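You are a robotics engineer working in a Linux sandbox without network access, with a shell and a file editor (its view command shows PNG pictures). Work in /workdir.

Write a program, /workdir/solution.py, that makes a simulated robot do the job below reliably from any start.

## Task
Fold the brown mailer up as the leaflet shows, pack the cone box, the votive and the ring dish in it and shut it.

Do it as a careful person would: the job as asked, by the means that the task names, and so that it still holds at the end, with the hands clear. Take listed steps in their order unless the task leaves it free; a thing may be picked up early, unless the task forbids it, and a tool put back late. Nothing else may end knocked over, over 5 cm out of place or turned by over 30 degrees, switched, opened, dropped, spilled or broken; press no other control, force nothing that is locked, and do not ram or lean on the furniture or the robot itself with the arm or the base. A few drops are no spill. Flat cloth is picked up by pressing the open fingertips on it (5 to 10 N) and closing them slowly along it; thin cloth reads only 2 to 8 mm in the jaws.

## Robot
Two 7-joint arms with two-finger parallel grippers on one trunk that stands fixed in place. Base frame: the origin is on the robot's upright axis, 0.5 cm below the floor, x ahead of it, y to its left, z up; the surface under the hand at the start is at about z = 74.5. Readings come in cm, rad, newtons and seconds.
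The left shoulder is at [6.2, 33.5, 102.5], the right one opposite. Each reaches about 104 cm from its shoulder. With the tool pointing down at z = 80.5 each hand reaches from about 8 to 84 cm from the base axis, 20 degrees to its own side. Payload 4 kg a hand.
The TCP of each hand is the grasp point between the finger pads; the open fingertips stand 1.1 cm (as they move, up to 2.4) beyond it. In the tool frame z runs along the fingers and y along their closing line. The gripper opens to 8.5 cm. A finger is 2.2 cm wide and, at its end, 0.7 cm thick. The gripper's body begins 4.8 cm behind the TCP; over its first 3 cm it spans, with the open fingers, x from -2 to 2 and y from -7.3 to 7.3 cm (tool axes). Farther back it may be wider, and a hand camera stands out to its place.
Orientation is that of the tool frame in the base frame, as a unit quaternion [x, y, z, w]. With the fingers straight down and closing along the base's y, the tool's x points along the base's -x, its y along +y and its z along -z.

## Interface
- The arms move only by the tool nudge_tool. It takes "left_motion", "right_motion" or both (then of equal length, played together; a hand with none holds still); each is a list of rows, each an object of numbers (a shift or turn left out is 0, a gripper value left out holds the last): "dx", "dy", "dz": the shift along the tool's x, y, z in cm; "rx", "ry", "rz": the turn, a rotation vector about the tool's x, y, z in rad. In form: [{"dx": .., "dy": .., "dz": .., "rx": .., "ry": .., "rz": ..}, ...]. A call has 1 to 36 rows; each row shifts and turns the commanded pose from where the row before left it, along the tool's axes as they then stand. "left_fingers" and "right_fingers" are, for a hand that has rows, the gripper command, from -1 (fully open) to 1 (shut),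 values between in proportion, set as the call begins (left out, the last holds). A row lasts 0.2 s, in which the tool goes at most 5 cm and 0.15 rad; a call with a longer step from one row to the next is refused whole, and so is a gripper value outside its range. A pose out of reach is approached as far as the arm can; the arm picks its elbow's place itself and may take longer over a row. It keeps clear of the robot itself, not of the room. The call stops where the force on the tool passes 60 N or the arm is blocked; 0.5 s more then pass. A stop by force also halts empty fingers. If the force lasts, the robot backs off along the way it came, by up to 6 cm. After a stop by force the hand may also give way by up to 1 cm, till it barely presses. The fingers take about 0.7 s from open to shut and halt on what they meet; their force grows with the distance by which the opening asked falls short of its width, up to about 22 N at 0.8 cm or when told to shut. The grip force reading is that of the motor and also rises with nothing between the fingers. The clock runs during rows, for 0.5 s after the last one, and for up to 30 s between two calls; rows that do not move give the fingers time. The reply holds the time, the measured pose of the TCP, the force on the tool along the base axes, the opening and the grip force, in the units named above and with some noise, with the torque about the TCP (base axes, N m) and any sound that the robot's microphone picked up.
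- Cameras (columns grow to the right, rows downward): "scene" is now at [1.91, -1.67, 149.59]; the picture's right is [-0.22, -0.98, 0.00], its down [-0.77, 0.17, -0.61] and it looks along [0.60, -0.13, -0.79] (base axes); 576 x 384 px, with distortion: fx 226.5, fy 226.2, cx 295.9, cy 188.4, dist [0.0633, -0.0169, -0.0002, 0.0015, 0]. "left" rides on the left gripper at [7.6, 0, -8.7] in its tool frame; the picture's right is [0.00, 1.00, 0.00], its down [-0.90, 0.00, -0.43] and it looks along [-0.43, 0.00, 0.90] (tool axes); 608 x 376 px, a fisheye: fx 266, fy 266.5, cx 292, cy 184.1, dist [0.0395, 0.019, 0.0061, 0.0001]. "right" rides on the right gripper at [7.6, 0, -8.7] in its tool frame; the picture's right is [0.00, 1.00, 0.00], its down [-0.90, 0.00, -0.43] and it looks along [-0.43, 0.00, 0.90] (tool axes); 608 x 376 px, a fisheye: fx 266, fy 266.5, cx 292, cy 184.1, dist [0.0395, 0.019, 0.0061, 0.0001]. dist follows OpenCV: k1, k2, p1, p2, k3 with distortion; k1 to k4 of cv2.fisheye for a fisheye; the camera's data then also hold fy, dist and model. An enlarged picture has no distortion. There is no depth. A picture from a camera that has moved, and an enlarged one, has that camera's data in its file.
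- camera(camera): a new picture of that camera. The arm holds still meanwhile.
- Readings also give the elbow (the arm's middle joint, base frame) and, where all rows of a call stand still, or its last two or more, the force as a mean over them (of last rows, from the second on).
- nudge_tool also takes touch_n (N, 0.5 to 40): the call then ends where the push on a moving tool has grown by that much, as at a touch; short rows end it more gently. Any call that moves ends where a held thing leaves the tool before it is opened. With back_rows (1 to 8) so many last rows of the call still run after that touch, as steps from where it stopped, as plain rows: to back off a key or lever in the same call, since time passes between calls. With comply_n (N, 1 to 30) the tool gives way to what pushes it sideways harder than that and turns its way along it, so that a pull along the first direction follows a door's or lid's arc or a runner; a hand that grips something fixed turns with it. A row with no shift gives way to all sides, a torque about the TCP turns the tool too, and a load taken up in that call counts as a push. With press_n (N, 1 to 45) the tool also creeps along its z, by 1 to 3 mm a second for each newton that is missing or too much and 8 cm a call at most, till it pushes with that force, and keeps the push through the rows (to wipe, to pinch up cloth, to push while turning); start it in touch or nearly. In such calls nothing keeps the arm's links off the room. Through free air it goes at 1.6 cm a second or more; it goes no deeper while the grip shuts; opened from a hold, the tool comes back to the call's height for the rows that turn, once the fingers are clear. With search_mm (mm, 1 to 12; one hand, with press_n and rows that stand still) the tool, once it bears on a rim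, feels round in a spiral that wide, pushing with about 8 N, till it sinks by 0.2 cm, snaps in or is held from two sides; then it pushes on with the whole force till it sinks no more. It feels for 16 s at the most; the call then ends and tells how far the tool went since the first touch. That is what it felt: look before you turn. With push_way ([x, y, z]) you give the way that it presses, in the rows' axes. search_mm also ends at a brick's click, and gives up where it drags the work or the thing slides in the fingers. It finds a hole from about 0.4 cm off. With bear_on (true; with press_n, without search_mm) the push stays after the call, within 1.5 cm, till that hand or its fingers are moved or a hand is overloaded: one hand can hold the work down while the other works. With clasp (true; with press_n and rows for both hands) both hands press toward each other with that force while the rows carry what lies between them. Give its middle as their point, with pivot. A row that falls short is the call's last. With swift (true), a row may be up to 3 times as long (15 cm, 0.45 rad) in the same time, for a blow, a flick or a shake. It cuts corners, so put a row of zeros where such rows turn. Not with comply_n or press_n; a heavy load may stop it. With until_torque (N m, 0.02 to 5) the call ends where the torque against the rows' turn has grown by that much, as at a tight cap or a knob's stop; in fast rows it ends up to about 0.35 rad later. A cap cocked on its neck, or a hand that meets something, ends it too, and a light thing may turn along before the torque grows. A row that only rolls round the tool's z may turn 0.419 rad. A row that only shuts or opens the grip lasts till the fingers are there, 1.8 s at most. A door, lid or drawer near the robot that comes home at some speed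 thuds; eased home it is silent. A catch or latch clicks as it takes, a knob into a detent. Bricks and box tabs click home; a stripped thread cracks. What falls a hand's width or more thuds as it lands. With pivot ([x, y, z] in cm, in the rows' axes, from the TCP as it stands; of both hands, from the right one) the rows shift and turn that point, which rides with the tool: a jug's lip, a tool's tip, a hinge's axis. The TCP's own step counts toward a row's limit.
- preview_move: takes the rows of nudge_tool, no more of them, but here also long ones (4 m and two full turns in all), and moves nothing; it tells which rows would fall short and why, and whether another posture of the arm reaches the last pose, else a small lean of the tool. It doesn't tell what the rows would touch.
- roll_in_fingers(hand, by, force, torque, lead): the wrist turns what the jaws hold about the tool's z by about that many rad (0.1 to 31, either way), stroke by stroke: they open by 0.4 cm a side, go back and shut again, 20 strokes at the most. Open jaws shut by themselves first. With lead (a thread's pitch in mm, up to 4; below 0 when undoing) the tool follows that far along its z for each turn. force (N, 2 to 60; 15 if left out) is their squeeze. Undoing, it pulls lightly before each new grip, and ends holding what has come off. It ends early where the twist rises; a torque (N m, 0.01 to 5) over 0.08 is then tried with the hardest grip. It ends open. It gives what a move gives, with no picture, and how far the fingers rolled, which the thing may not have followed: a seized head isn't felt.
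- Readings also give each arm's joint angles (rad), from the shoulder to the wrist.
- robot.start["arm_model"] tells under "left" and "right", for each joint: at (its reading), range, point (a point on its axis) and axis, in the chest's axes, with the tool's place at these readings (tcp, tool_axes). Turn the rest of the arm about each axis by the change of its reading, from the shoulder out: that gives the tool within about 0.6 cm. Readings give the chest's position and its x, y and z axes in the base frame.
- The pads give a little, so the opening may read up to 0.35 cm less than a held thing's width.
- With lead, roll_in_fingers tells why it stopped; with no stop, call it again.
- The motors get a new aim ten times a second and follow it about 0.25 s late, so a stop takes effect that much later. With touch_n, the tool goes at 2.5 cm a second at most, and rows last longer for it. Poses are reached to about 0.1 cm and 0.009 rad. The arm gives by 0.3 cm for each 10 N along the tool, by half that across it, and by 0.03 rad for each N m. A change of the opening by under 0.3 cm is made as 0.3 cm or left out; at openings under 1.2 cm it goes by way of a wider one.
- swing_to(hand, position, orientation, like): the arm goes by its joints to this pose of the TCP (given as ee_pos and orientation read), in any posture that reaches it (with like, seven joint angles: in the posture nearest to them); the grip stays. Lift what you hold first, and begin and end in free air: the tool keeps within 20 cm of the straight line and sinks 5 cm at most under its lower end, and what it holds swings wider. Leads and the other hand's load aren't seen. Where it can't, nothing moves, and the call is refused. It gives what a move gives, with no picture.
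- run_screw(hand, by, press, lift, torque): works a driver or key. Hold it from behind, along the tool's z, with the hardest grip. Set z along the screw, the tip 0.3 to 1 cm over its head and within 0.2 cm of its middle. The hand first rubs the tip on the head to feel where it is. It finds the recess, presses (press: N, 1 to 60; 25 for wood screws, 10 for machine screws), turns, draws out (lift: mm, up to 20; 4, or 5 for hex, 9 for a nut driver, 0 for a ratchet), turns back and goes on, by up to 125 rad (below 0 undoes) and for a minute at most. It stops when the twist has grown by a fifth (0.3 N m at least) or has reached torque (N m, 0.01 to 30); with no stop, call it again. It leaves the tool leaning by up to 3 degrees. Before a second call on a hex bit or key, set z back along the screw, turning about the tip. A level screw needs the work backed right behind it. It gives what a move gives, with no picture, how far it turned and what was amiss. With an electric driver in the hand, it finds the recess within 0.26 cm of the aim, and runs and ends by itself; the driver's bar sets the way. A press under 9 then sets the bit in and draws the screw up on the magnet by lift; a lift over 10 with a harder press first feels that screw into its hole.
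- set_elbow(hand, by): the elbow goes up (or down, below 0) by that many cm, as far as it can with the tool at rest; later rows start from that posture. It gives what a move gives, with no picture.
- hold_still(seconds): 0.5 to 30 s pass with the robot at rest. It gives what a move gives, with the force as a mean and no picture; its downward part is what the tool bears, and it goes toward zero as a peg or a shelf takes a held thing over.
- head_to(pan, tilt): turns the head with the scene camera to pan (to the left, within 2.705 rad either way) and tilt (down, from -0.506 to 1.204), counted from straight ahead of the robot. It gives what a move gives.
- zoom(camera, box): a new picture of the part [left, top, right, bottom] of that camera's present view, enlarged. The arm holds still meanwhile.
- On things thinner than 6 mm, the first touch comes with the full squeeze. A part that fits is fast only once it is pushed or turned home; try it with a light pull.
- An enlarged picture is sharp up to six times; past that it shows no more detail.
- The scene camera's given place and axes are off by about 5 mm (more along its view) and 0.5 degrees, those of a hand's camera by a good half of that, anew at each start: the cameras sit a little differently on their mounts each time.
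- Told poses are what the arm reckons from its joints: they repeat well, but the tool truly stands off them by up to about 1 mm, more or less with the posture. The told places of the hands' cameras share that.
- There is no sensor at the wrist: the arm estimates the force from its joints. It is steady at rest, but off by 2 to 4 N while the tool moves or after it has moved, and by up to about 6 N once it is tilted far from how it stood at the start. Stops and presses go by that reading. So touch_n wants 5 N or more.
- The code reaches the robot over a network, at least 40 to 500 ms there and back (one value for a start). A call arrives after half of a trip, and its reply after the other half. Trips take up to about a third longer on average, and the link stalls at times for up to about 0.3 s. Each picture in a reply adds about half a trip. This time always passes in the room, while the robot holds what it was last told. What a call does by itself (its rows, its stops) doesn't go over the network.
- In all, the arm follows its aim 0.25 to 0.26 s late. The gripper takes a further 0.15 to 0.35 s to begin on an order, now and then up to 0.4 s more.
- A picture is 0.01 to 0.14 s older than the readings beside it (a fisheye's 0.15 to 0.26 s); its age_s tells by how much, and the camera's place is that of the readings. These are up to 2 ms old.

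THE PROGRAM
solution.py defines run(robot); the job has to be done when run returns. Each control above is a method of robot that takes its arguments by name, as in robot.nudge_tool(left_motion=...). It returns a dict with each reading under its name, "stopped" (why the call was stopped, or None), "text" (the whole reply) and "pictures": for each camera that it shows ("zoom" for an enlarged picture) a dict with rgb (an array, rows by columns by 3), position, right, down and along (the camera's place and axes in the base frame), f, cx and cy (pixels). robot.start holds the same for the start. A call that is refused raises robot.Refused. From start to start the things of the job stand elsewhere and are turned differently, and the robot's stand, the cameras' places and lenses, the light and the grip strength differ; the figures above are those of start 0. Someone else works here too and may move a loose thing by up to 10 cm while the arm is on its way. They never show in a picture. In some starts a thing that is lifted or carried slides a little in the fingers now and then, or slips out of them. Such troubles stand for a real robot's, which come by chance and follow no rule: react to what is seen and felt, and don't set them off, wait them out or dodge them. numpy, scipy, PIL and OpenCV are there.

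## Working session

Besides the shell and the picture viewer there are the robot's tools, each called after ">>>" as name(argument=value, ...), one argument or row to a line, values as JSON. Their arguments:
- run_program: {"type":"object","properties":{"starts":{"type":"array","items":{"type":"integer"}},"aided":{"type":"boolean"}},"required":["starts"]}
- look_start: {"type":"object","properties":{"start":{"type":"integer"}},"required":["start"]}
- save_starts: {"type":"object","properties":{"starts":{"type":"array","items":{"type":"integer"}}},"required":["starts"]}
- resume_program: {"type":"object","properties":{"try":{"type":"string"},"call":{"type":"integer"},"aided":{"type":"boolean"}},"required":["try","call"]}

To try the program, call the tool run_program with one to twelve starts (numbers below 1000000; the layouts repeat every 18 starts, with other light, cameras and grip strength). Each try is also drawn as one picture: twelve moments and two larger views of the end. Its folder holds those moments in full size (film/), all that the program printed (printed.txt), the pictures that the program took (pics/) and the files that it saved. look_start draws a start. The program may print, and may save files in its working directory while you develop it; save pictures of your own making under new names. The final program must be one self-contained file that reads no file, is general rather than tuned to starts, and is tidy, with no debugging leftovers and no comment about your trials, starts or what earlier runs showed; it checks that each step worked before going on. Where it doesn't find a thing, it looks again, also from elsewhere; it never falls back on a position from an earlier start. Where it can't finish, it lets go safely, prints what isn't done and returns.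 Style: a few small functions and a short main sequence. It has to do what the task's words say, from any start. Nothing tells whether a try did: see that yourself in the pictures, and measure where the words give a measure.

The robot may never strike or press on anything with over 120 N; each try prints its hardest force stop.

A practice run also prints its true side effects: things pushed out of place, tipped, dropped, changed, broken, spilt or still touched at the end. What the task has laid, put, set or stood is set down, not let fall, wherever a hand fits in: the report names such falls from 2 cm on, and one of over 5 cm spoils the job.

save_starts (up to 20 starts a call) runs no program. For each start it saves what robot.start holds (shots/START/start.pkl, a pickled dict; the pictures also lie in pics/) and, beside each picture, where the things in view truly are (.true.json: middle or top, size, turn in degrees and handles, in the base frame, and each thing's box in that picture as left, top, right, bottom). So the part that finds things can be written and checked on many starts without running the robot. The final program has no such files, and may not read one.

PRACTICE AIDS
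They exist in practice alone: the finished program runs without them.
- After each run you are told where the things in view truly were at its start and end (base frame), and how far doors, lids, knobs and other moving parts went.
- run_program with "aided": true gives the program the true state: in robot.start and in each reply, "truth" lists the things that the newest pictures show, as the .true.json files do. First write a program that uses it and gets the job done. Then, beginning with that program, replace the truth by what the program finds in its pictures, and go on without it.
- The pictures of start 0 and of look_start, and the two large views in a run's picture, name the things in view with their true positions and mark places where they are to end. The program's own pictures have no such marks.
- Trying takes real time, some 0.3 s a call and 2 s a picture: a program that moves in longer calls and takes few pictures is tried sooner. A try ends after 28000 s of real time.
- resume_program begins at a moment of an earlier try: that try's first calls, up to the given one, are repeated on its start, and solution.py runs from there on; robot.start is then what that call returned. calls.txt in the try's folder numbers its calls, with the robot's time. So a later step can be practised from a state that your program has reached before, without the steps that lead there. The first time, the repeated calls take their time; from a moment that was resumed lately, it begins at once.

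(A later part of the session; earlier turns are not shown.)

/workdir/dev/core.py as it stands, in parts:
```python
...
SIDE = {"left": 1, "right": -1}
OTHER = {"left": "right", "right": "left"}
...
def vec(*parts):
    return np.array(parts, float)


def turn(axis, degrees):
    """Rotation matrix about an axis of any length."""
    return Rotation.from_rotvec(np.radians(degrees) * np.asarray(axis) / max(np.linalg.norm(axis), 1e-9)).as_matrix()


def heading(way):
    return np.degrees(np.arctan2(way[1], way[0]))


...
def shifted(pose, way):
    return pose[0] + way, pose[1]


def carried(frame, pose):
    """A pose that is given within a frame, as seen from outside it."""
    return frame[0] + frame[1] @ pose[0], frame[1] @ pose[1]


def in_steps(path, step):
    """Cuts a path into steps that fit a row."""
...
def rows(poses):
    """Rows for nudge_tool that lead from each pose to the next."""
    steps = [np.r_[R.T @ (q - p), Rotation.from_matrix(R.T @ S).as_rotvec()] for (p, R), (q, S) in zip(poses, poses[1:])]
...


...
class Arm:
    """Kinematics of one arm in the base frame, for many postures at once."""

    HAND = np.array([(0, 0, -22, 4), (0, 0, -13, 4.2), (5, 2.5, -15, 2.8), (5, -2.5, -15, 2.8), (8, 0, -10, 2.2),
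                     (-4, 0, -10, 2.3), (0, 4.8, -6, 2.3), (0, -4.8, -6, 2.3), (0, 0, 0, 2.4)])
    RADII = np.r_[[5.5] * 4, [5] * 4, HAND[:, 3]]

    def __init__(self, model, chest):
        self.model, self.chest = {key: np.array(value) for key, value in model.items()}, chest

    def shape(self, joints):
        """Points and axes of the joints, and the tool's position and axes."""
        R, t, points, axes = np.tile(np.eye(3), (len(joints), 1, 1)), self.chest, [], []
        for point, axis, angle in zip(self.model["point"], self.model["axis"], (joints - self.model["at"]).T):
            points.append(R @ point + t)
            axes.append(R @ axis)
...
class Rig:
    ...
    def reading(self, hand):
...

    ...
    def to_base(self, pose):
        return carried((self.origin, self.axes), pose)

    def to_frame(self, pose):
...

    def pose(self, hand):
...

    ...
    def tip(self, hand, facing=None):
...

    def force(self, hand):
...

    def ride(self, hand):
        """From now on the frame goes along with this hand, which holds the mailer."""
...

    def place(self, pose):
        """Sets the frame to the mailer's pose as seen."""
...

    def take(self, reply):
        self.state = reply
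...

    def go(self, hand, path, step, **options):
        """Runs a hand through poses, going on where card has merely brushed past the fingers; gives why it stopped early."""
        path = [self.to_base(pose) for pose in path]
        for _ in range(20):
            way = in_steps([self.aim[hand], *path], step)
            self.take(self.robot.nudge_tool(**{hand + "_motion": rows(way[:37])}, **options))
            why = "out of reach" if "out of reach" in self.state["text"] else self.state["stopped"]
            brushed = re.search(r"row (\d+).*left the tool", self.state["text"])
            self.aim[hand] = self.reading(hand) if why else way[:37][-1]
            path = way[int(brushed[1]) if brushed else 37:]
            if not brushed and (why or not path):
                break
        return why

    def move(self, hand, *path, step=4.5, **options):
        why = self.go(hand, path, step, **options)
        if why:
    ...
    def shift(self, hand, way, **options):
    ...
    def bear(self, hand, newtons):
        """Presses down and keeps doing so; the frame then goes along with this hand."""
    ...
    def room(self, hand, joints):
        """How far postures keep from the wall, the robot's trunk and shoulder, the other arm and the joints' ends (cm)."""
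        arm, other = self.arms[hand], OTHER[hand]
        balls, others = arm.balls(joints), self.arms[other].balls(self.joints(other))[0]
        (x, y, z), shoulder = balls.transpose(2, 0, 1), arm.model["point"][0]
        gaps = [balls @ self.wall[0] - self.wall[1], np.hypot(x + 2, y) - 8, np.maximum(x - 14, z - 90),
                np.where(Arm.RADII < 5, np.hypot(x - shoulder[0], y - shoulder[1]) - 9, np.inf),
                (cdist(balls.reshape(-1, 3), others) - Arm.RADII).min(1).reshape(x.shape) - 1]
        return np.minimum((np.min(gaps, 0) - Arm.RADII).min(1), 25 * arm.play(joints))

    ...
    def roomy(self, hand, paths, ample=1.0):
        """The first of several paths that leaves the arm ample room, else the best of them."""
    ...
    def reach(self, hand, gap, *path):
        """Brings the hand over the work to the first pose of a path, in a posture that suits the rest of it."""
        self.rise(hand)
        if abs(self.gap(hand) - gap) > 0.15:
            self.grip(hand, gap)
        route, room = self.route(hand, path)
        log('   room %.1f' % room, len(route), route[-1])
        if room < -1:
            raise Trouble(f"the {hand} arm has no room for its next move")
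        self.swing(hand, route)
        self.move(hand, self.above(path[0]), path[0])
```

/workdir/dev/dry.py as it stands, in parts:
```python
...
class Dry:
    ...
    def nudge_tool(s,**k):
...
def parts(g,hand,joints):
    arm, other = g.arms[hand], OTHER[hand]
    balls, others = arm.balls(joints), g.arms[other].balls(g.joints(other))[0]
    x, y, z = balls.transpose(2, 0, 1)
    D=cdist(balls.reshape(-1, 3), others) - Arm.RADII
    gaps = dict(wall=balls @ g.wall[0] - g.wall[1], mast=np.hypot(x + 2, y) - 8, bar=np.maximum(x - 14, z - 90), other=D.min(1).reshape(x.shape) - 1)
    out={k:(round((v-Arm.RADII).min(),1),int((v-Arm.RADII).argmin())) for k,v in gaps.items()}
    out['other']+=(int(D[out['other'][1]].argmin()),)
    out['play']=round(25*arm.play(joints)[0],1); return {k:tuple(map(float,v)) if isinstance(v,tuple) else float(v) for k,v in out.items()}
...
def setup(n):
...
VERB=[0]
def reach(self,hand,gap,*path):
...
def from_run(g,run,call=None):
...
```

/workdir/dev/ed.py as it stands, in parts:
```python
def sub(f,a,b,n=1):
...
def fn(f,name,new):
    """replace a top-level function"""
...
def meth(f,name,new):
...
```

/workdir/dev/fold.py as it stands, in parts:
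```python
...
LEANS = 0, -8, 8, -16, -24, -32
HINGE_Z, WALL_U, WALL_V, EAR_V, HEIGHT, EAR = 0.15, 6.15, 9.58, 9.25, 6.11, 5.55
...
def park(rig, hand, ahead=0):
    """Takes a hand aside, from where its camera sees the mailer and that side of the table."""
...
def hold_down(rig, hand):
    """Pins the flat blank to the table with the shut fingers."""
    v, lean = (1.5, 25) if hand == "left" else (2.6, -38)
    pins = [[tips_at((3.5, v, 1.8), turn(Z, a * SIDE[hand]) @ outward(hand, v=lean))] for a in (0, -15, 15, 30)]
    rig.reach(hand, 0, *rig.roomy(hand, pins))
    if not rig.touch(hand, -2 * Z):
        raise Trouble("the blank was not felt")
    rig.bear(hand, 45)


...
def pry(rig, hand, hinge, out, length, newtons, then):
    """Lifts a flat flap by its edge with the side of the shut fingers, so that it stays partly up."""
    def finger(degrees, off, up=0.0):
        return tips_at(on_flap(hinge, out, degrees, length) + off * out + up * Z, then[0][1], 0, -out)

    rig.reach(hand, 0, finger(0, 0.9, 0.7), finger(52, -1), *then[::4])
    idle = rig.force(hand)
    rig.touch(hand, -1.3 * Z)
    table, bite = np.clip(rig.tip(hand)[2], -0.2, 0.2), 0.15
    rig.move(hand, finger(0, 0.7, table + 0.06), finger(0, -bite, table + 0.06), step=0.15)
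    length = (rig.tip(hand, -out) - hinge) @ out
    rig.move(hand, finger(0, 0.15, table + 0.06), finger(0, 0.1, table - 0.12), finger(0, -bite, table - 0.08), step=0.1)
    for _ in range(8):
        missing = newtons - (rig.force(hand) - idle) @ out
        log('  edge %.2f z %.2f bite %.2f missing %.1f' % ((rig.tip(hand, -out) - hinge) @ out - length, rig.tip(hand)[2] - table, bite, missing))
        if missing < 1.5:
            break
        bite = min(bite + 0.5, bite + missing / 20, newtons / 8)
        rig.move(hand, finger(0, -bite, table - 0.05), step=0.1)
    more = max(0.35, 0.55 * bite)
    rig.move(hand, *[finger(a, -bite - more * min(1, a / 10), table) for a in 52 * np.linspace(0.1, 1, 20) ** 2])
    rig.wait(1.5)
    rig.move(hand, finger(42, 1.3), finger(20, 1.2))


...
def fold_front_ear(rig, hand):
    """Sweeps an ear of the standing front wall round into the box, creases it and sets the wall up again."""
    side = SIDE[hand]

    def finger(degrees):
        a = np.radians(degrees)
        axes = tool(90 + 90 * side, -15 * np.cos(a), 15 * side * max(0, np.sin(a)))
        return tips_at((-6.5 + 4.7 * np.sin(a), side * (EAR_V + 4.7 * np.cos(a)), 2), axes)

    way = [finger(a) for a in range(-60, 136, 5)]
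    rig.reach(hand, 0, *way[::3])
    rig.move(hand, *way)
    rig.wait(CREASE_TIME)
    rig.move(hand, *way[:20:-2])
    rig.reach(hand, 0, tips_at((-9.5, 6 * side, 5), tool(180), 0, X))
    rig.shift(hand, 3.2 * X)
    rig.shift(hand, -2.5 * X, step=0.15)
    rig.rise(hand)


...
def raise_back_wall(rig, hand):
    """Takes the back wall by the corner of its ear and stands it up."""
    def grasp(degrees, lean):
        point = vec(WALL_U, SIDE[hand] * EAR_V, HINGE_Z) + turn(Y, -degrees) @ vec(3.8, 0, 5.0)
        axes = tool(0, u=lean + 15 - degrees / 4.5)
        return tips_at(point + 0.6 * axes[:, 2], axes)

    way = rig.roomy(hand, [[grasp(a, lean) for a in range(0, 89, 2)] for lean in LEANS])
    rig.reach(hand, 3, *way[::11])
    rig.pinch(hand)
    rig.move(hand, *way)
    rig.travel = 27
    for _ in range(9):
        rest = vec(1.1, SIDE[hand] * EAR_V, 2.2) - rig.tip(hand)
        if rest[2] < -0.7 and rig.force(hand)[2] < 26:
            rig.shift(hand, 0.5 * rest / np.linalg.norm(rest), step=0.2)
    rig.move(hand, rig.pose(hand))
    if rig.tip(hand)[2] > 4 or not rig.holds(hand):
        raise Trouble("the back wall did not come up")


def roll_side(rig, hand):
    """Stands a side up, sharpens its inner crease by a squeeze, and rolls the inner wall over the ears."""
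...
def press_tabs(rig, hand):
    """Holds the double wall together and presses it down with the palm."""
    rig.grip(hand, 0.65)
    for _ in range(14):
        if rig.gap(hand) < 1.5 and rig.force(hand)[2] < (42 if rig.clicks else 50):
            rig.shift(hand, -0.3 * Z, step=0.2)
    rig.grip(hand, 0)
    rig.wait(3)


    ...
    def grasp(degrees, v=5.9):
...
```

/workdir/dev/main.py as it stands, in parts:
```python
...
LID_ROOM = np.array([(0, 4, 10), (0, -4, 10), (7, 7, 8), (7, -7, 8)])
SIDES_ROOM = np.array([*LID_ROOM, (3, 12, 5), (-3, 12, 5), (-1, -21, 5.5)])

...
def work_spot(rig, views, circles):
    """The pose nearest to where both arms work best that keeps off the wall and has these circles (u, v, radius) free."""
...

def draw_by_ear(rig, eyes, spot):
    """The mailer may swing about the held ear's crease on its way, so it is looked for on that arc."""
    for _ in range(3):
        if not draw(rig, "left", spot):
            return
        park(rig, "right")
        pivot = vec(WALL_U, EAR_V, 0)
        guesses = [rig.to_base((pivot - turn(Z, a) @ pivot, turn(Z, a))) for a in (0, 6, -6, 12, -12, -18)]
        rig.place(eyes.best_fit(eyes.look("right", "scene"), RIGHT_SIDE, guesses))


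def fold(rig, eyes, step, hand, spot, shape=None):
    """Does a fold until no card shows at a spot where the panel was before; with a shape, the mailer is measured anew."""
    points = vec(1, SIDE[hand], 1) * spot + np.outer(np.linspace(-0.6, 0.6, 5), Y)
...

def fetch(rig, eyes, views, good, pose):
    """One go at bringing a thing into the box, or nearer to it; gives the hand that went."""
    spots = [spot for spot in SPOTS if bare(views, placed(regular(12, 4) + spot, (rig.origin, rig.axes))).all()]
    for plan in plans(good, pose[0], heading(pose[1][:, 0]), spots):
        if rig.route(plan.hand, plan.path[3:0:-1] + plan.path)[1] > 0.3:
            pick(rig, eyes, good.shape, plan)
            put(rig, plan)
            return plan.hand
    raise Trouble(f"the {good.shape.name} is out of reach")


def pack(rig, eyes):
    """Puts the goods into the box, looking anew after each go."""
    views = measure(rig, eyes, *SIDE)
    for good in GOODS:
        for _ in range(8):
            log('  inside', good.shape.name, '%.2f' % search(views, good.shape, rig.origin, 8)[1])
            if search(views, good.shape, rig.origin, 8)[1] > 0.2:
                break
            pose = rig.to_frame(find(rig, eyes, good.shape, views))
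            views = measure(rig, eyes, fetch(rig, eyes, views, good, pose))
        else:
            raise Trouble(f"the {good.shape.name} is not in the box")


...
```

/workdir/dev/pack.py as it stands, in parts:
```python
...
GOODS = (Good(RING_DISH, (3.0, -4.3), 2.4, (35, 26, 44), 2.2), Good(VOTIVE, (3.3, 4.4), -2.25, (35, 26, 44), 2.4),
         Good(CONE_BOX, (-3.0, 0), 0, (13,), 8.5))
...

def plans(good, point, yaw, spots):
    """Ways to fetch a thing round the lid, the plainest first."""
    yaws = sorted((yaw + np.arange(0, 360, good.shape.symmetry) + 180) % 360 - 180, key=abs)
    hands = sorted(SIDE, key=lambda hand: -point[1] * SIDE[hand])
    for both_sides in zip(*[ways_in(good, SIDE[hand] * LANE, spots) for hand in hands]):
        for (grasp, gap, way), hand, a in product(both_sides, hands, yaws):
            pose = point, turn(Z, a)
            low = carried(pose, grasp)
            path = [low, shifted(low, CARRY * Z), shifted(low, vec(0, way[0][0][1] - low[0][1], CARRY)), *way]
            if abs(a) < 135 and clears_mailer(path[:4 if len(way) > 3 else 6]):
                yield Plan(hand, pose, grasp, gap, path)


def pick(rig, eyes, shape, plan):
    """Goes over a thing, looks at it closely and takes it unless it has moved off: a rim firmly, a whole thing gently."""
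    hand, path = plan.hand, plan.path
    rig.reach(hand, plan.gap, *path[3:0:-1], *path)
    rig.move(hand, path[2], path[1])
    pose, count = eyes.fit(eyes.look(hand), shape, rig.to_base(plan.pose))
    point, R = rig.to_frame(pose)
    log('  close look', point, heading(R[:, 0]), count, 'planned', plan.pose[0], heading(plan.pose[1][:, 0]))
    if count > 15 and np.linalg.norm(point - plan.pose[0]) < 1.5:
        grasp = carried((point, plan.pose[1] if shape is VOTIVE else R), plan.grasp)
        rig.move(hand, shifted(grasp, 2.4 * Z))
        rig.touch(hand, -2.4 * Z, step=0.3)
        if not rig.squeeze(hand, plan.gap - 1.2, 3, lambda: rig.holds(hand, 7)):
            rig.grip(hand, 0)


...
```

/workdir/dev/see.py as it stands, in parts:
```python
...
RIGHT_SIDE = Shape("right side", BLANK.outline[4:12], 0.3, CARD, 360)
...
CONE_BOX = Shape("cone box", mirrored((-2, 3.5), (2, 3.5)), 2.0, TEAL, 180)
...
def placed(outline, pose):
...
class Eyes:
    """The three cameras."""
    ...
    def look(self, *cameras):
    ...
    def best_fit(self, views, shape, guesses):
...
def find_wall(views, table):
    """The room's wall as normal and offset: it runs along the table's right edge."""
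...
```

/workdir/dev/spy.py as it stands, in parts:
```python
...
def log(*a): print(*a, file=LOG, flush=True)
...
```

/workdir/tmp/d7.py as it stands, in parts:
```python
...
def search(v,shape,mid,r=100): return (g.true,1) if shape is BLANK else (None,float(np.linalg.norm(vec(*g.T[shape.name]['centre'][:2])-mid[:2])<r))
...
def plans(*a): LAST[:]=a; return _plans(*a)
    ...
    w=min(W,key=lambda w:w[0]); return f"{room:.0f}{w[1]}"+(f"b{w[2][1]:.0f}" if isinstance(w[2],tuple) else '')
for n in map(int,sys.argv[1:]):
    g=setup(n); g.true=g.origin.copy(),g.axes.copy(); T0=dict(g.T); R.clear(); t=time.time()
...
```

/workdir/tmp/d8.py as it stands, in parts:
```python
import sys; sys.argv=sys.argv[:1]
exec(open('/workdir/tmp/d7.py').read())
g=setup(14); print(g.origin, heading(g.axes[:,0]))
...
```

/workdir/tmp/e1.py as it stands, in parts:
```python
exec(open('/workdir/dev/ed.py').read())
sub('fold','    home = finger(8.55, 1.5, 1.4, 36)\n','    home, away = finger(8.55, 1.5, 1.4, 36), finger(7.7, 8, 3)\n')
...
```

View /workdir/tmp/a.png

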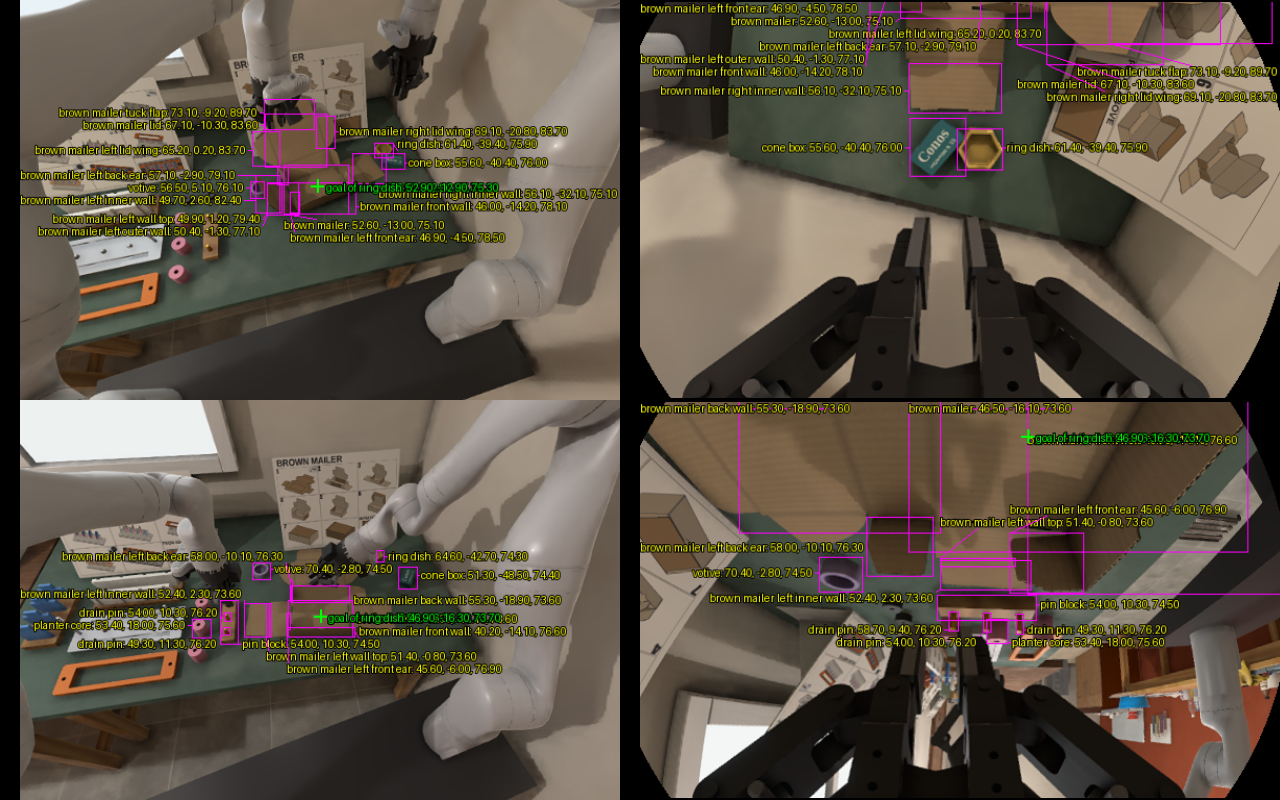

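```bash
cd /workdir; for d in runs/082_start*; do python3 - $d <<'E'
import sys,re
L=open(sys.argv[1]+'/log.txt').read().split('\n'); out=[]
end=[i for i,l in enumerate(L) if 'fold_front_ear' in l]; L=L[:end[0]] if end else L
for i,l in enumerate(L):
    if 'edge' in l and 'edge' not in L[i+2]: out.append(' '.join(l.split()[1::2])+' '+re.search(r'/\d+ F\S+',L[i-1])[0]+' > '+' '.join(re.findall(r'F\S+|fw=\S+|M=\S+',L[i+1])))
print(sys.argv[1][-2:],' || '.join(out))
E
done; dev/l 82 46 | grep -A22 -m1 raise_back | cut -c1-150; dev/l 82 42 | grep -E "slide|draw" | cut -c1-170
```

```text
37 -0.09 0.00 1.38 0.5 /35 F[-18,1,7] > F[-2,-1,-2] M=0.8,0.0,0.2y-1t0 || -0.02 0.03 1.15 1.2 /34 F[-17,1,7] > F[-14,2,15] fw=65
38 -0.12 -0.13 1.50 0.6 /32 F[-17,1,3] > F[-7,0,2] fw=65 M=0.8,0.0,0.2y0t0
42 0.03 -0.02 1.42 1.3 /16 F[-16,2,5] > F[-11,5,11] fw=60 M=0.5,0.0,0.2y0t0
46 -0.10 0.02 1.49 0.9 /31 F[-18,-1,6] > F[-13,3,15] fw=61 M=0.8,0.0,0.2y0t0
48 -0.13 0.01 1.60 -0.6 /11 F[-20,2,7] > F[-12,5,13] fw=60 M=1.0,0.0,0.2y0t0
50 -0.07 0.04 1.16 1.3 /21 F[-17,1,7] > F[-12,1,9] fw=61 M=0.8,0.2,0.2y1t0
58 0.00 0.02 1.23 0.6 /17 F[-19,2,6] > F[-2,1,-1] M=0.8,0.0,0.2y-1t0 || 0.01 0.01 1.43 0.9 /17 F[-18,3,8] > F[-12,4,12] fw=65 M=0.2,0.0,0.2y0t0
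59 -0.00 0.01 1.26 0.2 /13 F[-19,0,9] > F[-13,4,12] fw=57 M=0.8,0.0,0.2y0t0
63 -0.02 0.02 1.19 1.2 /12 F[-17,-1,7] > F[-13,2,12] fw=58 M=0.5,0.0,0.2y0t0
67 -0.10 0.03 1.64 -2.6 /17 F[-23,1,12] > F[-14,4,13] fw=62 M=0.8,0.2,0.2y0t0
69 -0.10 -0.10 1.68 0.8 /19 F[-16,3,3] > F[-4,1,-1] fw=70 M=0.8,0.0,0.2y0t0
71 -0.17 0.00 1.67 0.2 /26 F[-19,-2,10] > F[-2,-4,-1] fw=1 M=1.0,0.2,0.2y0t0
161 raise_back_wall G r[8.6,-13.9,11.0]w3.00/0 F[0,1,0]
   room 1.8 2 [ 0.63  1.22 -0.33  0.39  0.44  1.29  2.68]
162 raise_back_wall S r[9.5,-11.7,11.0]w3.00/0 F[1,1,1]
163 raise_back_wall S r[10.0,-9.2,11.0]w3.00/0 F[0,1,1]
164 raise_back_wall  r[10.2,-9.2,4.7]w3.00/0 F[-0,1,1] fw=89
165 pinch G r[10.2,-9.1,4.6]w0.33/36 F[1,3,2] rbe=89
166 raise_back_wall  r[4.3,-10.0,6.1]w0.36/36 F[12,-4,8] bw=45 fw=90 rbe=87 row=1 M=-0.8,-0.2,0.2y-4t0
167 raise_back_wall  r[3.6,-9.6,5.7]w0.33/36 F[6,-4,19] bw=59 rbe=88 M=0.0,0.0,0.2y-3t0
168 raise_back_wall  r[3.3,-9.5,5.5]w0.33/36 F[3,-5,24] bw=62
169 raise_back_wall  r[2.9,-9.4,5.2]w0.33/36 F[1,-6,24] bw=67 rbe=89
170 raise_back_wall  r[2.5,-9.4,4.9]w0.33/37 F[-2,-5,26] bw=72 M=0.0,0.2,0.2y-3t0
171 raise_back_wall  r[2.7,-9.4,4.9]w0.33/36 F[3,2,0] rbe=88 M=0.0,0.2,0.2y-2t0
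Trouble: the back wall did not come up run/trial/run/fold_sides/raise_back_wall
172 let_go  l[-6.1,3.0,0.6]w0.33/36 F[0,-1,6] M=0.0,0.0,0.2y-2t0
173 let_go G l[-6.1,3.0,0.6]w1.88/0 F[1,-0,2] fw=81 M=0.0,0.0,0.2y-2t1
174 let_go  l[-6.2,3.0,26.8]w1.88/0 F[-1,0,1] fw=80 rbe=87 row=0 M=0.0,0.2,0.2y-3t1
175 let_go  r[2.6,-9.5,5.0]w0.33/36 F[-0,0,2] bw=71 M=0.2,0.2,0.2y-3t1
176 let_go G r[2.6,-9.5,4.9]w1.82/0 F[0,-0,1] bw=30 fw=79 l=-1 row=1 M=-0.8,0.2,3.0y-4t26
177 let_go  r[2.6,-9.6,27.1]w1.82/0 F[-0,0,2] M=-0.8,0.2,3.2y-4t30
END liw=24 low=42 lwt=1 rfe=-1 riw=0 row=1 rwt=0 M=-0.8,0.2,3.2y-4t30 lbe=91 lfe=87 bw=30 fw=79 l=-1 llw=0 rbe=87 rlw=0 cone=17.4,-24.2,1.1t0 tf=0
  slide by [12.04  6.8   0.  ] 8.171107674251497
178 draw  l[13.0,15.9,0.6]w0.28/21 F[-1,-1,5] bw=88 lbe=97 lfe=87 low=41 M=12.5,7.0,0.2y9t0 ring=19.9,-19.7,1.0t0 cone=14.0,-20.8,1.1t0
179 draw P l[2.2,8.7,0.5]w0.28/21 F[-8,7,31] bw=89 M=0.5,0.0,0.2y1t0
  slide by [-0.44  0.28  0.  ] -1.8276718266284881
```

```bash
cd /workdir; cat runs/0[78]*/log.txt | grep '^   !' | sed 's/[0-9.]\+/N/g' | cut -c1-170 | sort | uniq -c | sort -rn | head -14; for n in 48 59 69; do dev/l 82 $n | grep -E "close look|pick G|put|inside" | grep -A7 "close look" | cut -c1-130 | awk '/close look/{k++} {print k": "$0}' > tmp/p$n; done; grep -E "close look" tmp/p48 tmp/p59 tmp/p69 | cut -c1-150
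```

```text
     62    ! stopped in row N (left hand): the held thing left the tool; the commanded pose is now the measured one
     35    ! stopped in row N (right hand): the held thing left the tool; the commanded pose is now the measured one
     34    ! heard: click, click
     11    ! the right upper arm leant on something, up to N N
      3    ! the right upper arm leant on something, up to N N | stopped in row N (right hand): the arm was blocked (upper arm on something outside); the commanded pose is now th
      3    ! the left forearm leant on something, up to N N
      3    ! stopped in row N (left hand): the force on the tool passed its limit at N N (the readings are from after the stop); the commanded pose is now the measured one
      2    ! the right upper arm leant on something, up to N N | stopped in row N (right hand): the arm was blocked; the commanded pose is now the measured one
      2    ! stopped in row N (right hand): the force on the tool passed its limit at N N (the readings are from after the stop); the commanded pose is now the measured one
      1    ! the left forearm leant on something, up to N N | stopped (left hand): the arm was blocked (forearm on something outside); the commanded pose is now the measured one
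      1    ! heard: crack
tmp/p48:1:   close look [ -1.46 -28.05   0.  ] -9.019984133883414 29 planned [ -1.57 -27.9    0.  ] -10.389704533321494
tmp/p48:2:   close look [20.   30.31  0.  ] 4.183329474531335 16 planned [19.99 30.26  0.  ] 4.1833294745304395
tmp/p48:3:   close look [13.6  30.11  0.  ] 4.045372540782723 19 planned [13.64 30.11  0.  ] 4.045372540782524
tmp/p48:4:   close look [ 24.78 -18.76   0.  ] 35.68766918627854 54 planned [ 24.97 -18.49   0.  ] 37.04835228257923
tmp/p59:1:   close look [ 12.24 -33.4    0.  ] -30.004740249983406 24 planned [ 12.07 -33.37   0.  ] -29.756845638734774
tmp/p59:2:   close look [20.7   5.71  0.  ] -66.11839543112923 15 planned [20.84  5.64  0.  ] -66.11839543112904
tmp/p59:3:   close look [20.65  5.68  0.  ] -65.95899682197079 15 planned [20.82  5.68  0.  ] -65.95899682197084
tmp/p59:4:   close look [20.55  5.64  0.  ] -66.02870085826981 16 planned [20.81  5.7   0.  ] -66.02870085826977
tmp/p59:5:   close look [-17.63 -31.1    0.  ] -66.52576304692587 52 planned [-17.79 -30.94   0.  ] -67.44094736281043
tmp/p69:1:   close look [ 11.76 -33.34   0.  ] 18.4354083428727 27 planned [ 11.55 -33.33   0.  ] 17.245176840949483
tmp/p69:2:   close look [ 11.3  -32.55   0.  ] 14.976204585076191 24 planned [ 10.99 -32.61   0.  ] 14.681321280221425
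tmp/p69:3:   close look [20.82 14.35  0.  ] -27.677313058945 20 planned [20.91 14.35  0.  ] -27.677313058945177
tmp/p69:4:   close look [ -6.24 -36.01   0.  ] -78.03599453146722 52 planned [ -6.29 -35.89   0.  ] -76.36844258945469
```

```bash
cd /workdir; grep "^2:" tmp/p48 | tail -7; grep "^1:" tmp/p69 | tail -7; dev/l 82 69 | grep -A9 -m1 "close look" | cut -c1-130; ls runs/082_start59/pics | grep -E "^4[0-9]+_left.png" | tr '\n' ' '; dev/l 82 59 | grep -B1 "close look" | grep pick | cut -c1-60
```

```text
2:   close look [20.   30.31  0.  ] 4.183329474531335 16 planned [19.99 30.26  0.  ] 4.1833294745304395
2: 418 pick G l[20.2,28.2,1.0]w0.00/16 F[-0,1,2]
2: 419 put  l[-2.5,22.1,9.7]w0.00/17 F[-0,-0,-0]
2:   inside votive 0.00
2: 427 pick G l[0.1,21.9,29.0]w2.39/0 F[0,-0,-0]
1:   close look [ 11.76 -33.34   0.  ] 18.4354083428727 27 planned [ 11.55 -33.33   0.  ] 17.245176840949483
1: 343 pick G r[11.1,-31.1,1.3]w0.48/26 F[-2,-0,2]
1: 344 put  r[10.9,-31.0,7.3]w0.00/24 F[-0,0,0] ring=11.1,-32.5,1.0t0
1: 345 put  r[-2.5,-22.0,9.7]w0.00/24 F[-0,0,1]
1:   inside ring dish 0.00
1: 353 pick G r[0.0,-22.0,29.0]w2.21/0 F[-2,0,1]
  close look [ 11.76 -33.34   0.  ] 18.4354083428727 27 planned [ 11.55 -33.33   0.  ] 17.245176840949483
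341 pick  r[11.1,-31.1,3.7]w2.21/0 F[-3,-0,1]
342 pick T r[11.0,-31.1,1.2]w2.21/0 F[-2,-0,2]
343 pick G r[11.1,-31.1,1.3]w0.48/26 F[-2,-0,2]
344 put  r[10.9,-31.0,7.3]w0.00/24 F[-0,0,0] ring=11.1,-32.5,1.0t0
   ! stopped in row 5 (right hand): the held thing left the tool; the commanded pose is now the measured one
345 put  r[-2.5,-22.0,9.7]w0.00/24 F[-0,0,1]
346 park  r[-2.6,-22.0,27.1]w0.00/23 F[-2,1,-0]
   room 8.3 2 [-0.11  0.56 -0.17  1.09 -0.12  1.53  1.71]
347 park S r[-1.3,-22.1,27.9]w0.00/23 F[-2,-0,0]
403_left.png 410_left.png 416_left.png 423_left.png 429_left.png 436_left.png 453_left.png 483_left.png 344 pick  r[13.3,-31.2,9.4]w2.20/0 F[2,3,-0]
367 pick  l[18.8,4.9,9.7]w2.40/0 F[0,-0,1]
380 pick  l[18.9,4.9,9.7]w2.40/0 F[1,0,1]
393 pick  l[18.8,4.7,9.8]w2.40/0 F[0,1,1]
418 pick  r[-17.7,-31.0,9.6]w8.47/0 F[-1,3,1]
```

```bash
cd /workdir
python3 - <<'E'
exec(open('/workdir/dev/ed.py').read())
sub('core','gaps = [balls @ self.wall[0] - self.wall[1], np.hypot','gaps = [balls @ self.wall[0] - self.wall[1] - Arm.CORNERS, np.hypot')
sub('core','''    RADII = np.r_[[5.5] * 4, [5] * 4, HAND[:, 3]]
''','''    RADII = np.r_[[5.5] * 4, [5] * 4, HAND[:, 3]]
    CORNERS = np.r_[1, 2, 3, 4, 3, 2, 2, 2, 0 * HAND[:, 3]]  # how far the joints' housings may stand out of the balls
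''')
sub('fold','''    rig.reach(hand, 0, finger(0, 0.9, 0.7), finger(52, -1), *then[::4])
''','''    rig.reach(hand, 0, finger(0, -2.2, 1), finger(0, 0.8), finger(52, -1), *then[::4])
    rig.move(hand, finger(0, 0.8, 0.7), step=0.6)
''')
sub('fold','rig.bear(hand, 45)','rig.bear(hand, 42)')
sub('fold','''    for _ in range(9):
        rest = vec(1.1''','''    for _ in range(14):
        rest = vec(1.1''')
sub('fold','''rig.force(hand)[2] < 26:
            rig.shift(hand, 0.5 * rest''','''rig.force(hand)[2] < 38:
            rig.shift(hand, 0.4 * rest''')
sub('pack','count > 15','count > 9')
E
sed -i 's/wall=balls @ g.wall\[0\] - g.wall\[1\],/wall=balls @ g.wall[0] - g.wall[1]-Arm.CORNERS,/' dev/dry.py; dev/d18
```

```text
0 [47 -16] > [53 -5] 5 S[53 -8]5 roll_side.r 0.2 (other, (0.2, 15, 11.0)); 
1 [36 -20] > [47 -9] 5 S[47 -9]5 roll_side.r 0.2 (other, (0.2, 15, 11.0)); worst -20.0 lock_side/roll_side/let_go.l ('other', (3.4, 14.0, 15.0))
2 [40 -21] > [53 -6] 5 S[53 -6]5 roll_side.r 0.2 (other, (0.2, 15, 11.0)); [cone r [-1 -40] y32 l10 STAGE [-3 -17]] 
3 [48 -6] > [53 -4] 5 S[53 -4]5 roll_side.r 0.2 (other, (0.2, 15, 11.0)); 
4 [46 -16] > [53 -9] 5 S[53 -9]5 roll_side.r 0.2 (other, (0.2, 15, 11.0)); [cone r [-5 -39] y42 l10 STAGE [-3 -17]] 
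5 [45 -10] > [53 -4] 5 S[53 -4]5 roll_side.r 0.2 (other, (0.2, 15, 11.0)); 
6 [40 -19] > [53 -13] 5 S[50 -13]5 roll_side.r 0.2 (other, (0.2, 15, 11.0)); [ring r [7 -27] y11 l10 STAGE [-3 -17]] worst -2.3 job/fold_sides/park.r ('play', -2.3)
7 [47 -19] > [53 -4] 5 S[53 -4]5 roll_side.r 0.2 (other, (0.2, 15, 11.0)); [cone r [-3 -43] y92 l15 STAGE [-13 0]] 
8 [33 -9] > [52 -13] 5 S[49 -12]0 roll_side.r 0.2 (other, (0.2, 15, 11.0)); 
9 [43 -7] > [53 -6] 5 S[53 -6]5 roll_side.r 0.2 (other, (0.2, 15, 11.0)); 
10 [55 20] > [56 10] 5 S[56 12]15 roll_side.r 0.0 (mast, (0, 2.0)); wing.r 0.1 (wall, (0.1, 7.0)); worst -0.3 fold_sides/lock_side/roll_side.r ('mast', (-0.3, 2.0))
11 [43 -7] > [53 -4] 5 S[53 -4]5 roll_side.r 0.2 (other, (0.2, 15, 11.0)); 
12 [56 2] > [53 -4] 5 S[53 -2]5 roll_side.r 0.2 (other, (0.2, 15, 11.0)); 
13 [56 2] > [53 -4] 5 S[53 -4]5 roll_side.r 0.2 (other, (0.2, 15, 11.0)); [ring r [17 -21] y22 l10 STAGE [-3 -17]] worst -1.8 job/survey/park.r ('wall', (-1.8, 3.0))
14 [51 -19] > [53 -4] 5 S[53 -4]5 roll_side.r 0.2 (other, (0.2, 15, 11.0)); [cone r [-8 -40] y38 l10 STAGE [-3 -17]] 
15 [52 -12] > [53 -4] 5 S[53 -4]5 roll_side.r 0.2 (other, (0.2, 15, 11.0)); 
16 [38 -25] > [54 -13] 5 S[53 -16]5 roll_side.r 0.2 (other, (0.2, 15, 11.0)); 
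17 [44 -16] > [53 -4] 5 S[53 -4]5 roll_side.r 0.2 (other, (0.2, 15, 11.0)); 
```

```bash
cd /workdir; dev/l 82 67 | grep -E "slide|search|draw" | cut -c1-150; dev/l 82 67 | tail -14 | head -6 | cut -c1-150; cat > tmp/d9.py <<'E'
exec(open('/workdir/dev/dry.py').read())
g=setup(13); e=Eyes(g.robot); g.wall=find_wall(e.first,g.origin[2]); g.travel=27
L=[l for l in open('runs/082_start67/log.txt') if ' crease ' in l]; c=int(L[-1].split()[0])
from_run(g,'082_start67',c)
p,R=g.reading('left'); g.axes=turn(Z,5); g.origin[:2]+=(g.axes@(g.tip('left')-vec(2.2,8.7,0)))[:2]; print(g.origin)
VERB[0]=1
try: roll_side(g,'right')
except Trouble as t: print(t)
print(g.robot.worst,g.robot.why)
E
python3 tmp/d9.py | cut -c1-170 | tail -30
```

```text
  search flat mailer [56.   2.  74.5] 0.85
  search flat mailer [56.    2.   74.53] 0.82
  slide by [-3.55 -6.01  0.  ] 13.164122128861337
179 draw  l[-3.0,3.3,0.6]w0.26/22 F[1,5,5] bw=91 lbe=106 low=39 M=-4.5,-5.0,0.2y5t0
180 draw P l[2.4,8.7,0.6]w0.26/22 F[-7,11,31] bw=92 M=-1.0,1.0,0.2y-8t0
  slide by [ 0.87 -0.99  0.  ] 8.447465772800022
185 draw  l[1.8,7.5,0.6]w0.26/22 F[1,3,5] bw=91 fw=78 lbe=111 M=-0.2,-0.5,0.2y3t0
186 draw P l[2.2,8.2,0.6]w0.26/21 F[-8,9,31] bw=92 M=-1.0,0.8,0.2y-5t0
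  slide by [ 0.94 -0.47  0.  ] 5.20170173616275
215 pry  r[-1.0,-24.2,2.1]w0.00/22 F[-1,1,0] riw=22 row=0 rwt=1
216 crease  r[-1.0,-8.7,10.1]w0.00/17 F[1,-1,0] rfe=88 riw=37 rlw=-3 row=84 rwt=8
217 crease W l[2.3,7.9,0.5]w0.33/22 F[-3,6,29] r[-1.0,-8.7,10.1]w0.00/17 F[0,-0,1]
218 crease  r[-1.0,-19.1,6.7]w0.00/22 F[0,1,-0] riw=23 row=46 rwt=1
219 crease  r[-1.1,-19.2,27.0]w0.00/22 F[1,1,-1] rbe=89 rfe=87
  check crease_side -1.00
[53.08 -5.11 73.5 ]
-0.7549775375739207 <module>/roll_side.r ('other', (-0.8, 15.0, 11.0))
```

```bash
cd /workdir; python3 - <<'E'
exec(open('/workdir/dev/ed.py').read())
sub('core','if room < -1:','if room < -2:')
fn('main','draw','''def slide(rig, hand, pose):
    """Eases the holding hand's push, takes it to another pose and presses down again."""
    rig.move(hand, shifted(rig.pose(hand), 0.4 * Z), shifted(pose, 0.4 * Z), step=0.7)
    rig.bear(hand, 30)


def draw(rig, hand, spot):
    """Draws the held mailer over the table to a spot; tells whether that was needed."""
    shift, R = rig.to_frame(spot)
    log('  slide by', shift, heading(R[:, 0]))
    needed = np.linalg.norm(shift) > 2 or abs(heading(R[:, 0])) > 6
    if needed:
        slide(rig, hand, carried((shift, R), rig.pose(hand)))
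    return needed
''')
fn('main','draw_by_ear','''def draw_by_ear(rig, eyes, spot):
    """The mailer may swing about the held ear's crease, so it is looked for on that arc and the ear is set straight again."""
    pivot, straight = vec(WALL_U, EAR_V, 0), rig.pose("left")
    for _ in range(3):
        if not draw(rig, "left", spot):
            break
        park(rig, "right")
        guesses = [rig.to_base((pivot - turn(Z, a) @ pivot, turn(Z, a))) for a in (0, 6, -6, 12, -12, -18)]
        rig.place(eyes.best_fit(eyes.look("right", "scene"), RIGHT_SIDE, guesses))
    if np.linalg.norm(rig.pose("left")[0] - straight[0]) > 0.35:
        rig.ride(None)
        slide(rig, "left", straight)
''')
E
cat > tmp/d10.py <<'E'
s=open('/workdir/tmp/d7.py').read()
s=s.replace("for n in map","""_nt=Dry.nudge_tool
def nt(self,**k):
    for h in SIDE:
        if h+'_motion' in k and 'touch_n' not in k:
            q0=np.array(self.st[h+'_joint angles']); w=self.worst; self.worst=99; r=_nt(self,**k)
            if self.worst<-0.5: print(self.why,self.worst,q0,np.array(self.st[h+'_joint angles']),np.round(self.st[h+'_ee_pos']))
            self.worst=min(w,self.worst); return r
    return _nt(self,**k)
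Dry.nudge_tool=nt
for n in map""")
exec(s)
E
OMP_NUM_THREADS=1 python3 tmp/d10.py 1 6 13 | cut -c1-250
```

```text
roll_side/let_go/move.l ('other', (3.4, 14.0, 15.0)) -20 [ 1.25  0.94  0.4   1.98  1.67  0.25 -2.77] [ 0.61  0.64 -0.34  1.79  0.67  0.7  -1.47] [44. -0. 84.]
1 [ 36. -20.] > [47. -9.] 5 S[47. -9.]5 roll_side.r 0.2 (other, (0.2, 15, 11.0)); worst -20.0 job/shut_lid/move.l ('other', (13.1, 8.0, 12.0))
let_go/rise/move.r ('play', -2.3) -2.290063810208498 [ 0.51  0.54  0.51  2.25 -0.66  0.42 -2.56] [ 0.98  0.07  0.93  1.84 -0.06  1.18 -3.15] [ 41. -29. 104.]
fold_sides/park/reach.r ('play', -2.3) -2.2900640289217122 [ 0.98  0.07  0.93  1.84 -0.06  1.18 -3.15] [ 0.98  0.07  0.93  1.84 -0.06  1.18 -3.15] [ 41. -29. 104.]
6 [ 40. -19.] > [ 53. -13.] 5 S[ 50. -13.]5 roll_side.r 0.2 (other, (0.2, 15, 11.0)); [ring r [  7. -27.] y11 l10 STAGE [ -3. -17.]] worst -2.3 job/shut_lid/move.l ('play', 12.4)
survey/park/reach.r ('wall', (-1.8, 3.0)) -1.8056045832447012 [-0.4   0.39 -0.79  1.55  0.28  1.32  2.72] [-0.4   0.39 -0.79  1.56  0.28  1.32  2.72] [ 47. -27. 103.]
13 [56.  2.] > [53. -4.] 5 S[53. -4.]5 roll_side.r 0.2 (other, (0.2, 15, 11.0)); [ring r [ 17. -21.] y22 l10 STAGE [ -3. -17.]] worst -1.8 job/shut_lid/move.l ('other', (7.0, 8.0, 12.0))
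```

```bash
cd /workdir; cat > tmp/w2.py <<'E'
exec(open('/workdir/dev/dry.py').read())
FOOT=np.float32([(-6.6,9.8),(-6.6,-15),(-5.7,-22.3),(5.7,-22.3),(6.4,-9.8),(6.4,9.8),(6,12),(-6,12)])
for n in range(18):
    g=setup(n); e=Eyes(g.robot); g.wall=find_wall(e.first,g.origin[2])
    s=work_spot(g,e.first,SIDES_ROOM); out=[]
    for x in GOODS:
        t=g.T[x.shape.name]; P=placed(x.shape.outline,(vec(*t['centre']),turn(Z,t['yaw']+90*(x.shape is CONE_BOX))))
        D=[min(-cv2.pointPolygonTest(FOOT,(float(a),float(b)),True) for a,b,_ in (P-p)@R) for p,R in in_steps([(g.origin,g.axes),s],1.0)]
        c=(vec(*t['centre'])-s[0])@s[1]
        if min(D)<3.5: out.append(f"{x.shape.name[:4]} {c[:2].round()} sweep {min(D):.1f} end {D[-1]:.1f} wall {t['centre']@g.wall[0]-g.wall[1]:.0f}")
    print(n,g.origin[:2].round(),round(heading(g.axes[:,0])),'>',s[0][:2],round(heading(s[1][:,0])),'wall %.0f'%(s[0]@g.wall[0]-g.wall[1]),*out)
E
python3 tmp/w2.py | sed 's/\. / /g; s/\.\]/]/g; s/\[ */[/g; s/  */ /g'; python3 -c "
from PIL import Image
Image.open('/workdir/shots/6/pics/000_scene.png').crop((100,110,460,330)).resize((900,550),Image.LANCZOS).save('/workdir/tmp/a.png')"
```

```text
0 [47 -16] 4 > [53 -8] 5 wall 44 cone [5 -29] sweep 1.7 end 2.6 wall 15
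1 [36 -20] -38 > [47 -9] 5 wall 50
2 [40 -21] -7 > [53 -6] 5 wall 50
3 [48 -6] 13 > [53 -4] 5 wall 42 cone [10 -28] sweep 2.9 end 2.9 wall 14
4 [46 -16] -17 > [53 -9] 5 wall 52
5 [45 -10] -13 > [53 -4] 5 wall 48 cone [-14 -33] sweep 2.4 end 9.8 wall 13
6 [40 -19] 2 > [50 -13] 5 wall 38 ring [7 -27] sweep 1.7 end 2.0 wall 13 voti [8 17] sweep 3.1 end 3.1 wall 56 cone [-2 -28] sweep -1.5 end 2.0 wall 10
7 [47 -19] -5 > [53 -4] 5 wall 50
8 [33 -9] -16 > [49 -12] 0 wall 38 ring [-4 -28] sweep 2.8 end 2.8 wall 10 voti [8 18] sweep 3.0 end 3.0 wall 55 cone [6 -23] sweep -2.3 end -2.3 wall 15
9 [43 -7] -32 > [53 -6] 5 wall 41 cone [-14 -25] sweep -0.6 end 4.8 wall 16
10 [55 20] 19 > [56 12] 15 wall 32
11 [43 -7] 23 > [53 -4] 5 wall 36
12 [56 2] 17 > [53 -2] 5 wall 37
13 [56 2] -7 > [53 -4] 5 wall 34 cone [8 -25] sweep 1.4 end 1.4 wall 8
14 [51 -19] -35 > [53 -4] 5 wall 51 cone [-8 -40] sweep 2.6 end 13.9 wall 10
15 [52 -12] 16 > [53 -4] 5 wall 46
16 [38 -25] 28 > [53 -16] 5 wall 44 ring [7 -28] sweep 2.1 end 2.4 wall 18
17 [44 -16] -29 > [53 -4] 5 wall 53 cone [-10 -37] sweep 2.9 end 11.5 wall 15
```

View /workdir/tmp/a.png

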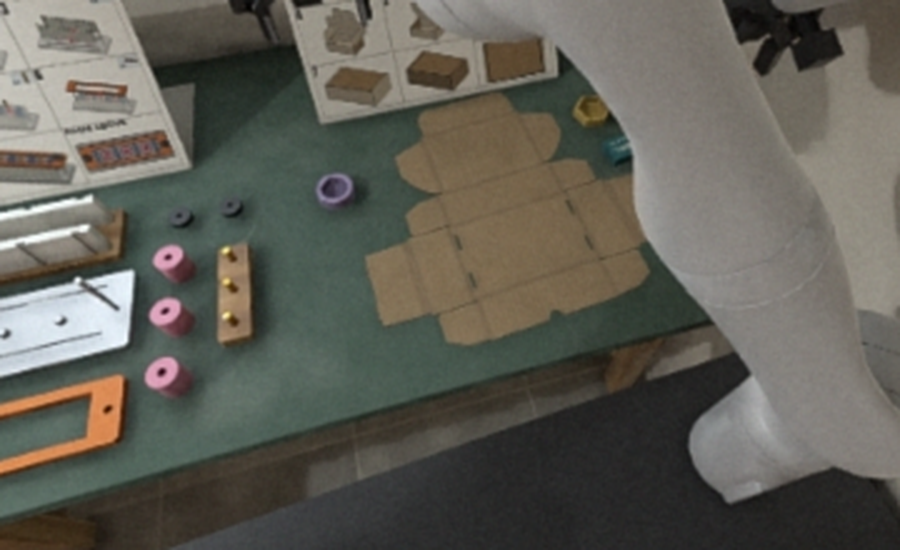

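```bash
cd /workdir; python3 - <<'E'
exec(open('/workdir/dev/ed.py').read())
meth('core','go','''    def go(self, hand, path, step, **options):
        """Runs a hand through poses and gives why it stopped early; card that flicks past the fingers or jolts the holder doesn't count."""
        path = [self.to_base(pose) for pose in path]
        for _ in range(20):
            way = in_steps([self.aim[hand], *path], step)
            self.take(self.robot.nudge_tool(**{hand + "_motion": rows(way[:37])}, **options))
            why = "out of reach" if "out of reach" in self.state["text"] else self.state["stopped"]
            hitch = re.search(rf"row (\\d+).*(left the tool|{OTHER[hand]} hand.: the force)", self.state["text"])
            self.aim[hand] = self.reading(hand) if why else way[:37][-1]
            path = way[int(hitch[1]) if hitch else 37:]
            if hitch and self.holder and "force" in hitch[2]:
                self.bear(self.holder[0], 35)
            if not hitch and (why or not path):
                break
        return why
''')
sub('main','(-1, -21, 5.5)])','(-1, -21, 5.5), (-1, -24, 4)])')
sub('pack','''def plans(good, point, yaw, spots):
    """Ways to fetch a thing round the lid, the plainest first."""
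    yaws = sorted((yaw + np.arange(0, 360, good.shape.symmetry) + 180) % 360 - 180, key=abs)''','''def plans(good, point, yaw, spots, bias):
    """Ways to fetch a thing round the lid: first the plainest, and those with the hand turned about as the bias asks."""
    yaws = sorted((yaw + np.arange(0, 360, good.shape.symmetry) + 180) % 360 - 180, key=lambda a: abs(a - bias))''')
sub('main','def fetch(rig, eyes, views, good, pose):','def fetch(rig, eyes, views, good, pose, bias):')
sub('main','heading(pose[1][:, 0]), spots):','heading(pose[1][:, 0]), spots, bias):')
sub('main','''        for _ in range(8):
            log('  inside''','''        for bias in (0, 0, 50, -50, 0, 90, -90, 0, 0):
            log('  inside''')
sub('main','fetch(rig, eyes, views, good, pose))','fetch(rig, eyes, views, good, pose, bias))')
sub('fold','''    way = rig.roomy(hand, [[grasp(a, lean) for a in range(0, 89, 2)] for lean in LEANS])
''','''    rig.travel = 27
    way = rig.roomy(hand, [[grasp(a, lean) for a in range(0, 89, 2)] for lean in LEANS])
''')
sub('fold','''    rig.move(hand, *way)
    rig.travel = 27
''','''    rig.move(hand, *way)
''')
E
sed -i 's/THR=0.5/THR=0.15/' tmp/d7.py; python3 tmp/w2.py | sed 's/\. / /g; s/\.\]/]/g; s/\[ */[/g; s/  */ /g' | grep -E "^(0|6|8|10|13|16) "; dev/d18
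```

```text
0 [47 -16] 4 > [53 -8] 5 wall 44 cone [5 -29] sweep 1.7 end 2.6 wall 15
6 [40 -19] 2 > [51 -13] 10 wall 38 ring [4 -27] sweep 1.1 end 1.9 wall 13 voti [9 17] sweep 2.8 end 2.8 wall 56 cone [-5 -28] sweep -1.7 end 1.8 wall 10
8 [33 -9] -16 > [49 -11] 0 wall 38 voti [8 16] sweep 2.1 end 2.1 wall 55 cone [6 -24] sweep -1.3 end -1.3 wall 15
10 [55 20] 19 > [56 12] 15 wall 32
13 [56 2] -7 > [53 -4] 5 wall 34 cone [8 -25] sweep 1.4 end 1.4 wall 8
16 [38 -25] 28 > [53 -16] 5 wall 44 ring [7 -28] sweep 2.1 end 2.4 wall 18
0 [47 -16] > [53 -5] 5 S[53 -8]5 
1 [36 -20] > [47 -9] 5 S[47 -9]5 worst -20.0 lock_side/roll_side/let_go.l ('other', (3.4, 14.0, 15.0))
2 [40 -21] > [53 -6] 5 S[53 -6]5 [cone r [-1 -40] y32 l10 STAGE [-3 -17]] 
3 [48 -6] > [53 -4] 5 S[53 -4]5 
4 [46 -16] > [53 -9] 5 S[53 -9]5 [cone r [-5 -39] y42 l10 STAGE [-3 -17]] 
5 [45 -10] > [53 -4] 5 S[53 -4]5 
6 [40 -19] > [51 -13] 10 S[51 -13]10 hold_wall.l -1.4 (other, (-1.4, 7, 4.0)); worst -1.4 fold_sides/hold_wall/reach.l ('other', (-1.4, 7.0, 4.0))
7 [47 -19] > [53 -4] 5 S[53 -4]5 [cone r [-3 -43] y92 l15 STAGE [-13 0]] 
8 [33 -9] > [52 -13] 5 S[49 -11]0 
9 [43 -7] > [53 -6] 5 S[53 -6]5 
10 [55 20] > [56 10] 5 S[56 12]15 raise_back_wall.r -20.0 (play, -20.9); roll_side.r 0.0 (mast, (0, 2.0)); wing.r 0.1 (wall, (0.1, 7.0)); worst -20.0 fold_sides/raise_back_wall/reach.r ('play', 0.8)
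11 [43 -7] > [53 -4] 5 S[53 -4]5 
12 [56 2] > [53 -4] 5 S[53 -1]5 worst -4.9 raise_back_wall/reach/rise.r ('play', -4.9)
13 [56 2] > [53 -4] 5 S[53 -4]5 [ring r [17 -21] y22 l10 STAGE [-3 -17]] worst -1.8 job/survey/park.r ('wall', (-1.8, 3.0))
14 [51 -19] > [53 -4] 5 S[53 -4]5 [cone r [-8 -40] y38 l10 STAGE [-3 -17]] 
15 [52 -12] > [53 -4] 5 S[53 -4]5 
16 [38 -25] > [54 -13] 5 S[53 -16]5 
17 [44 -16] > [53 -4] 5 S[53 -4]5 
```

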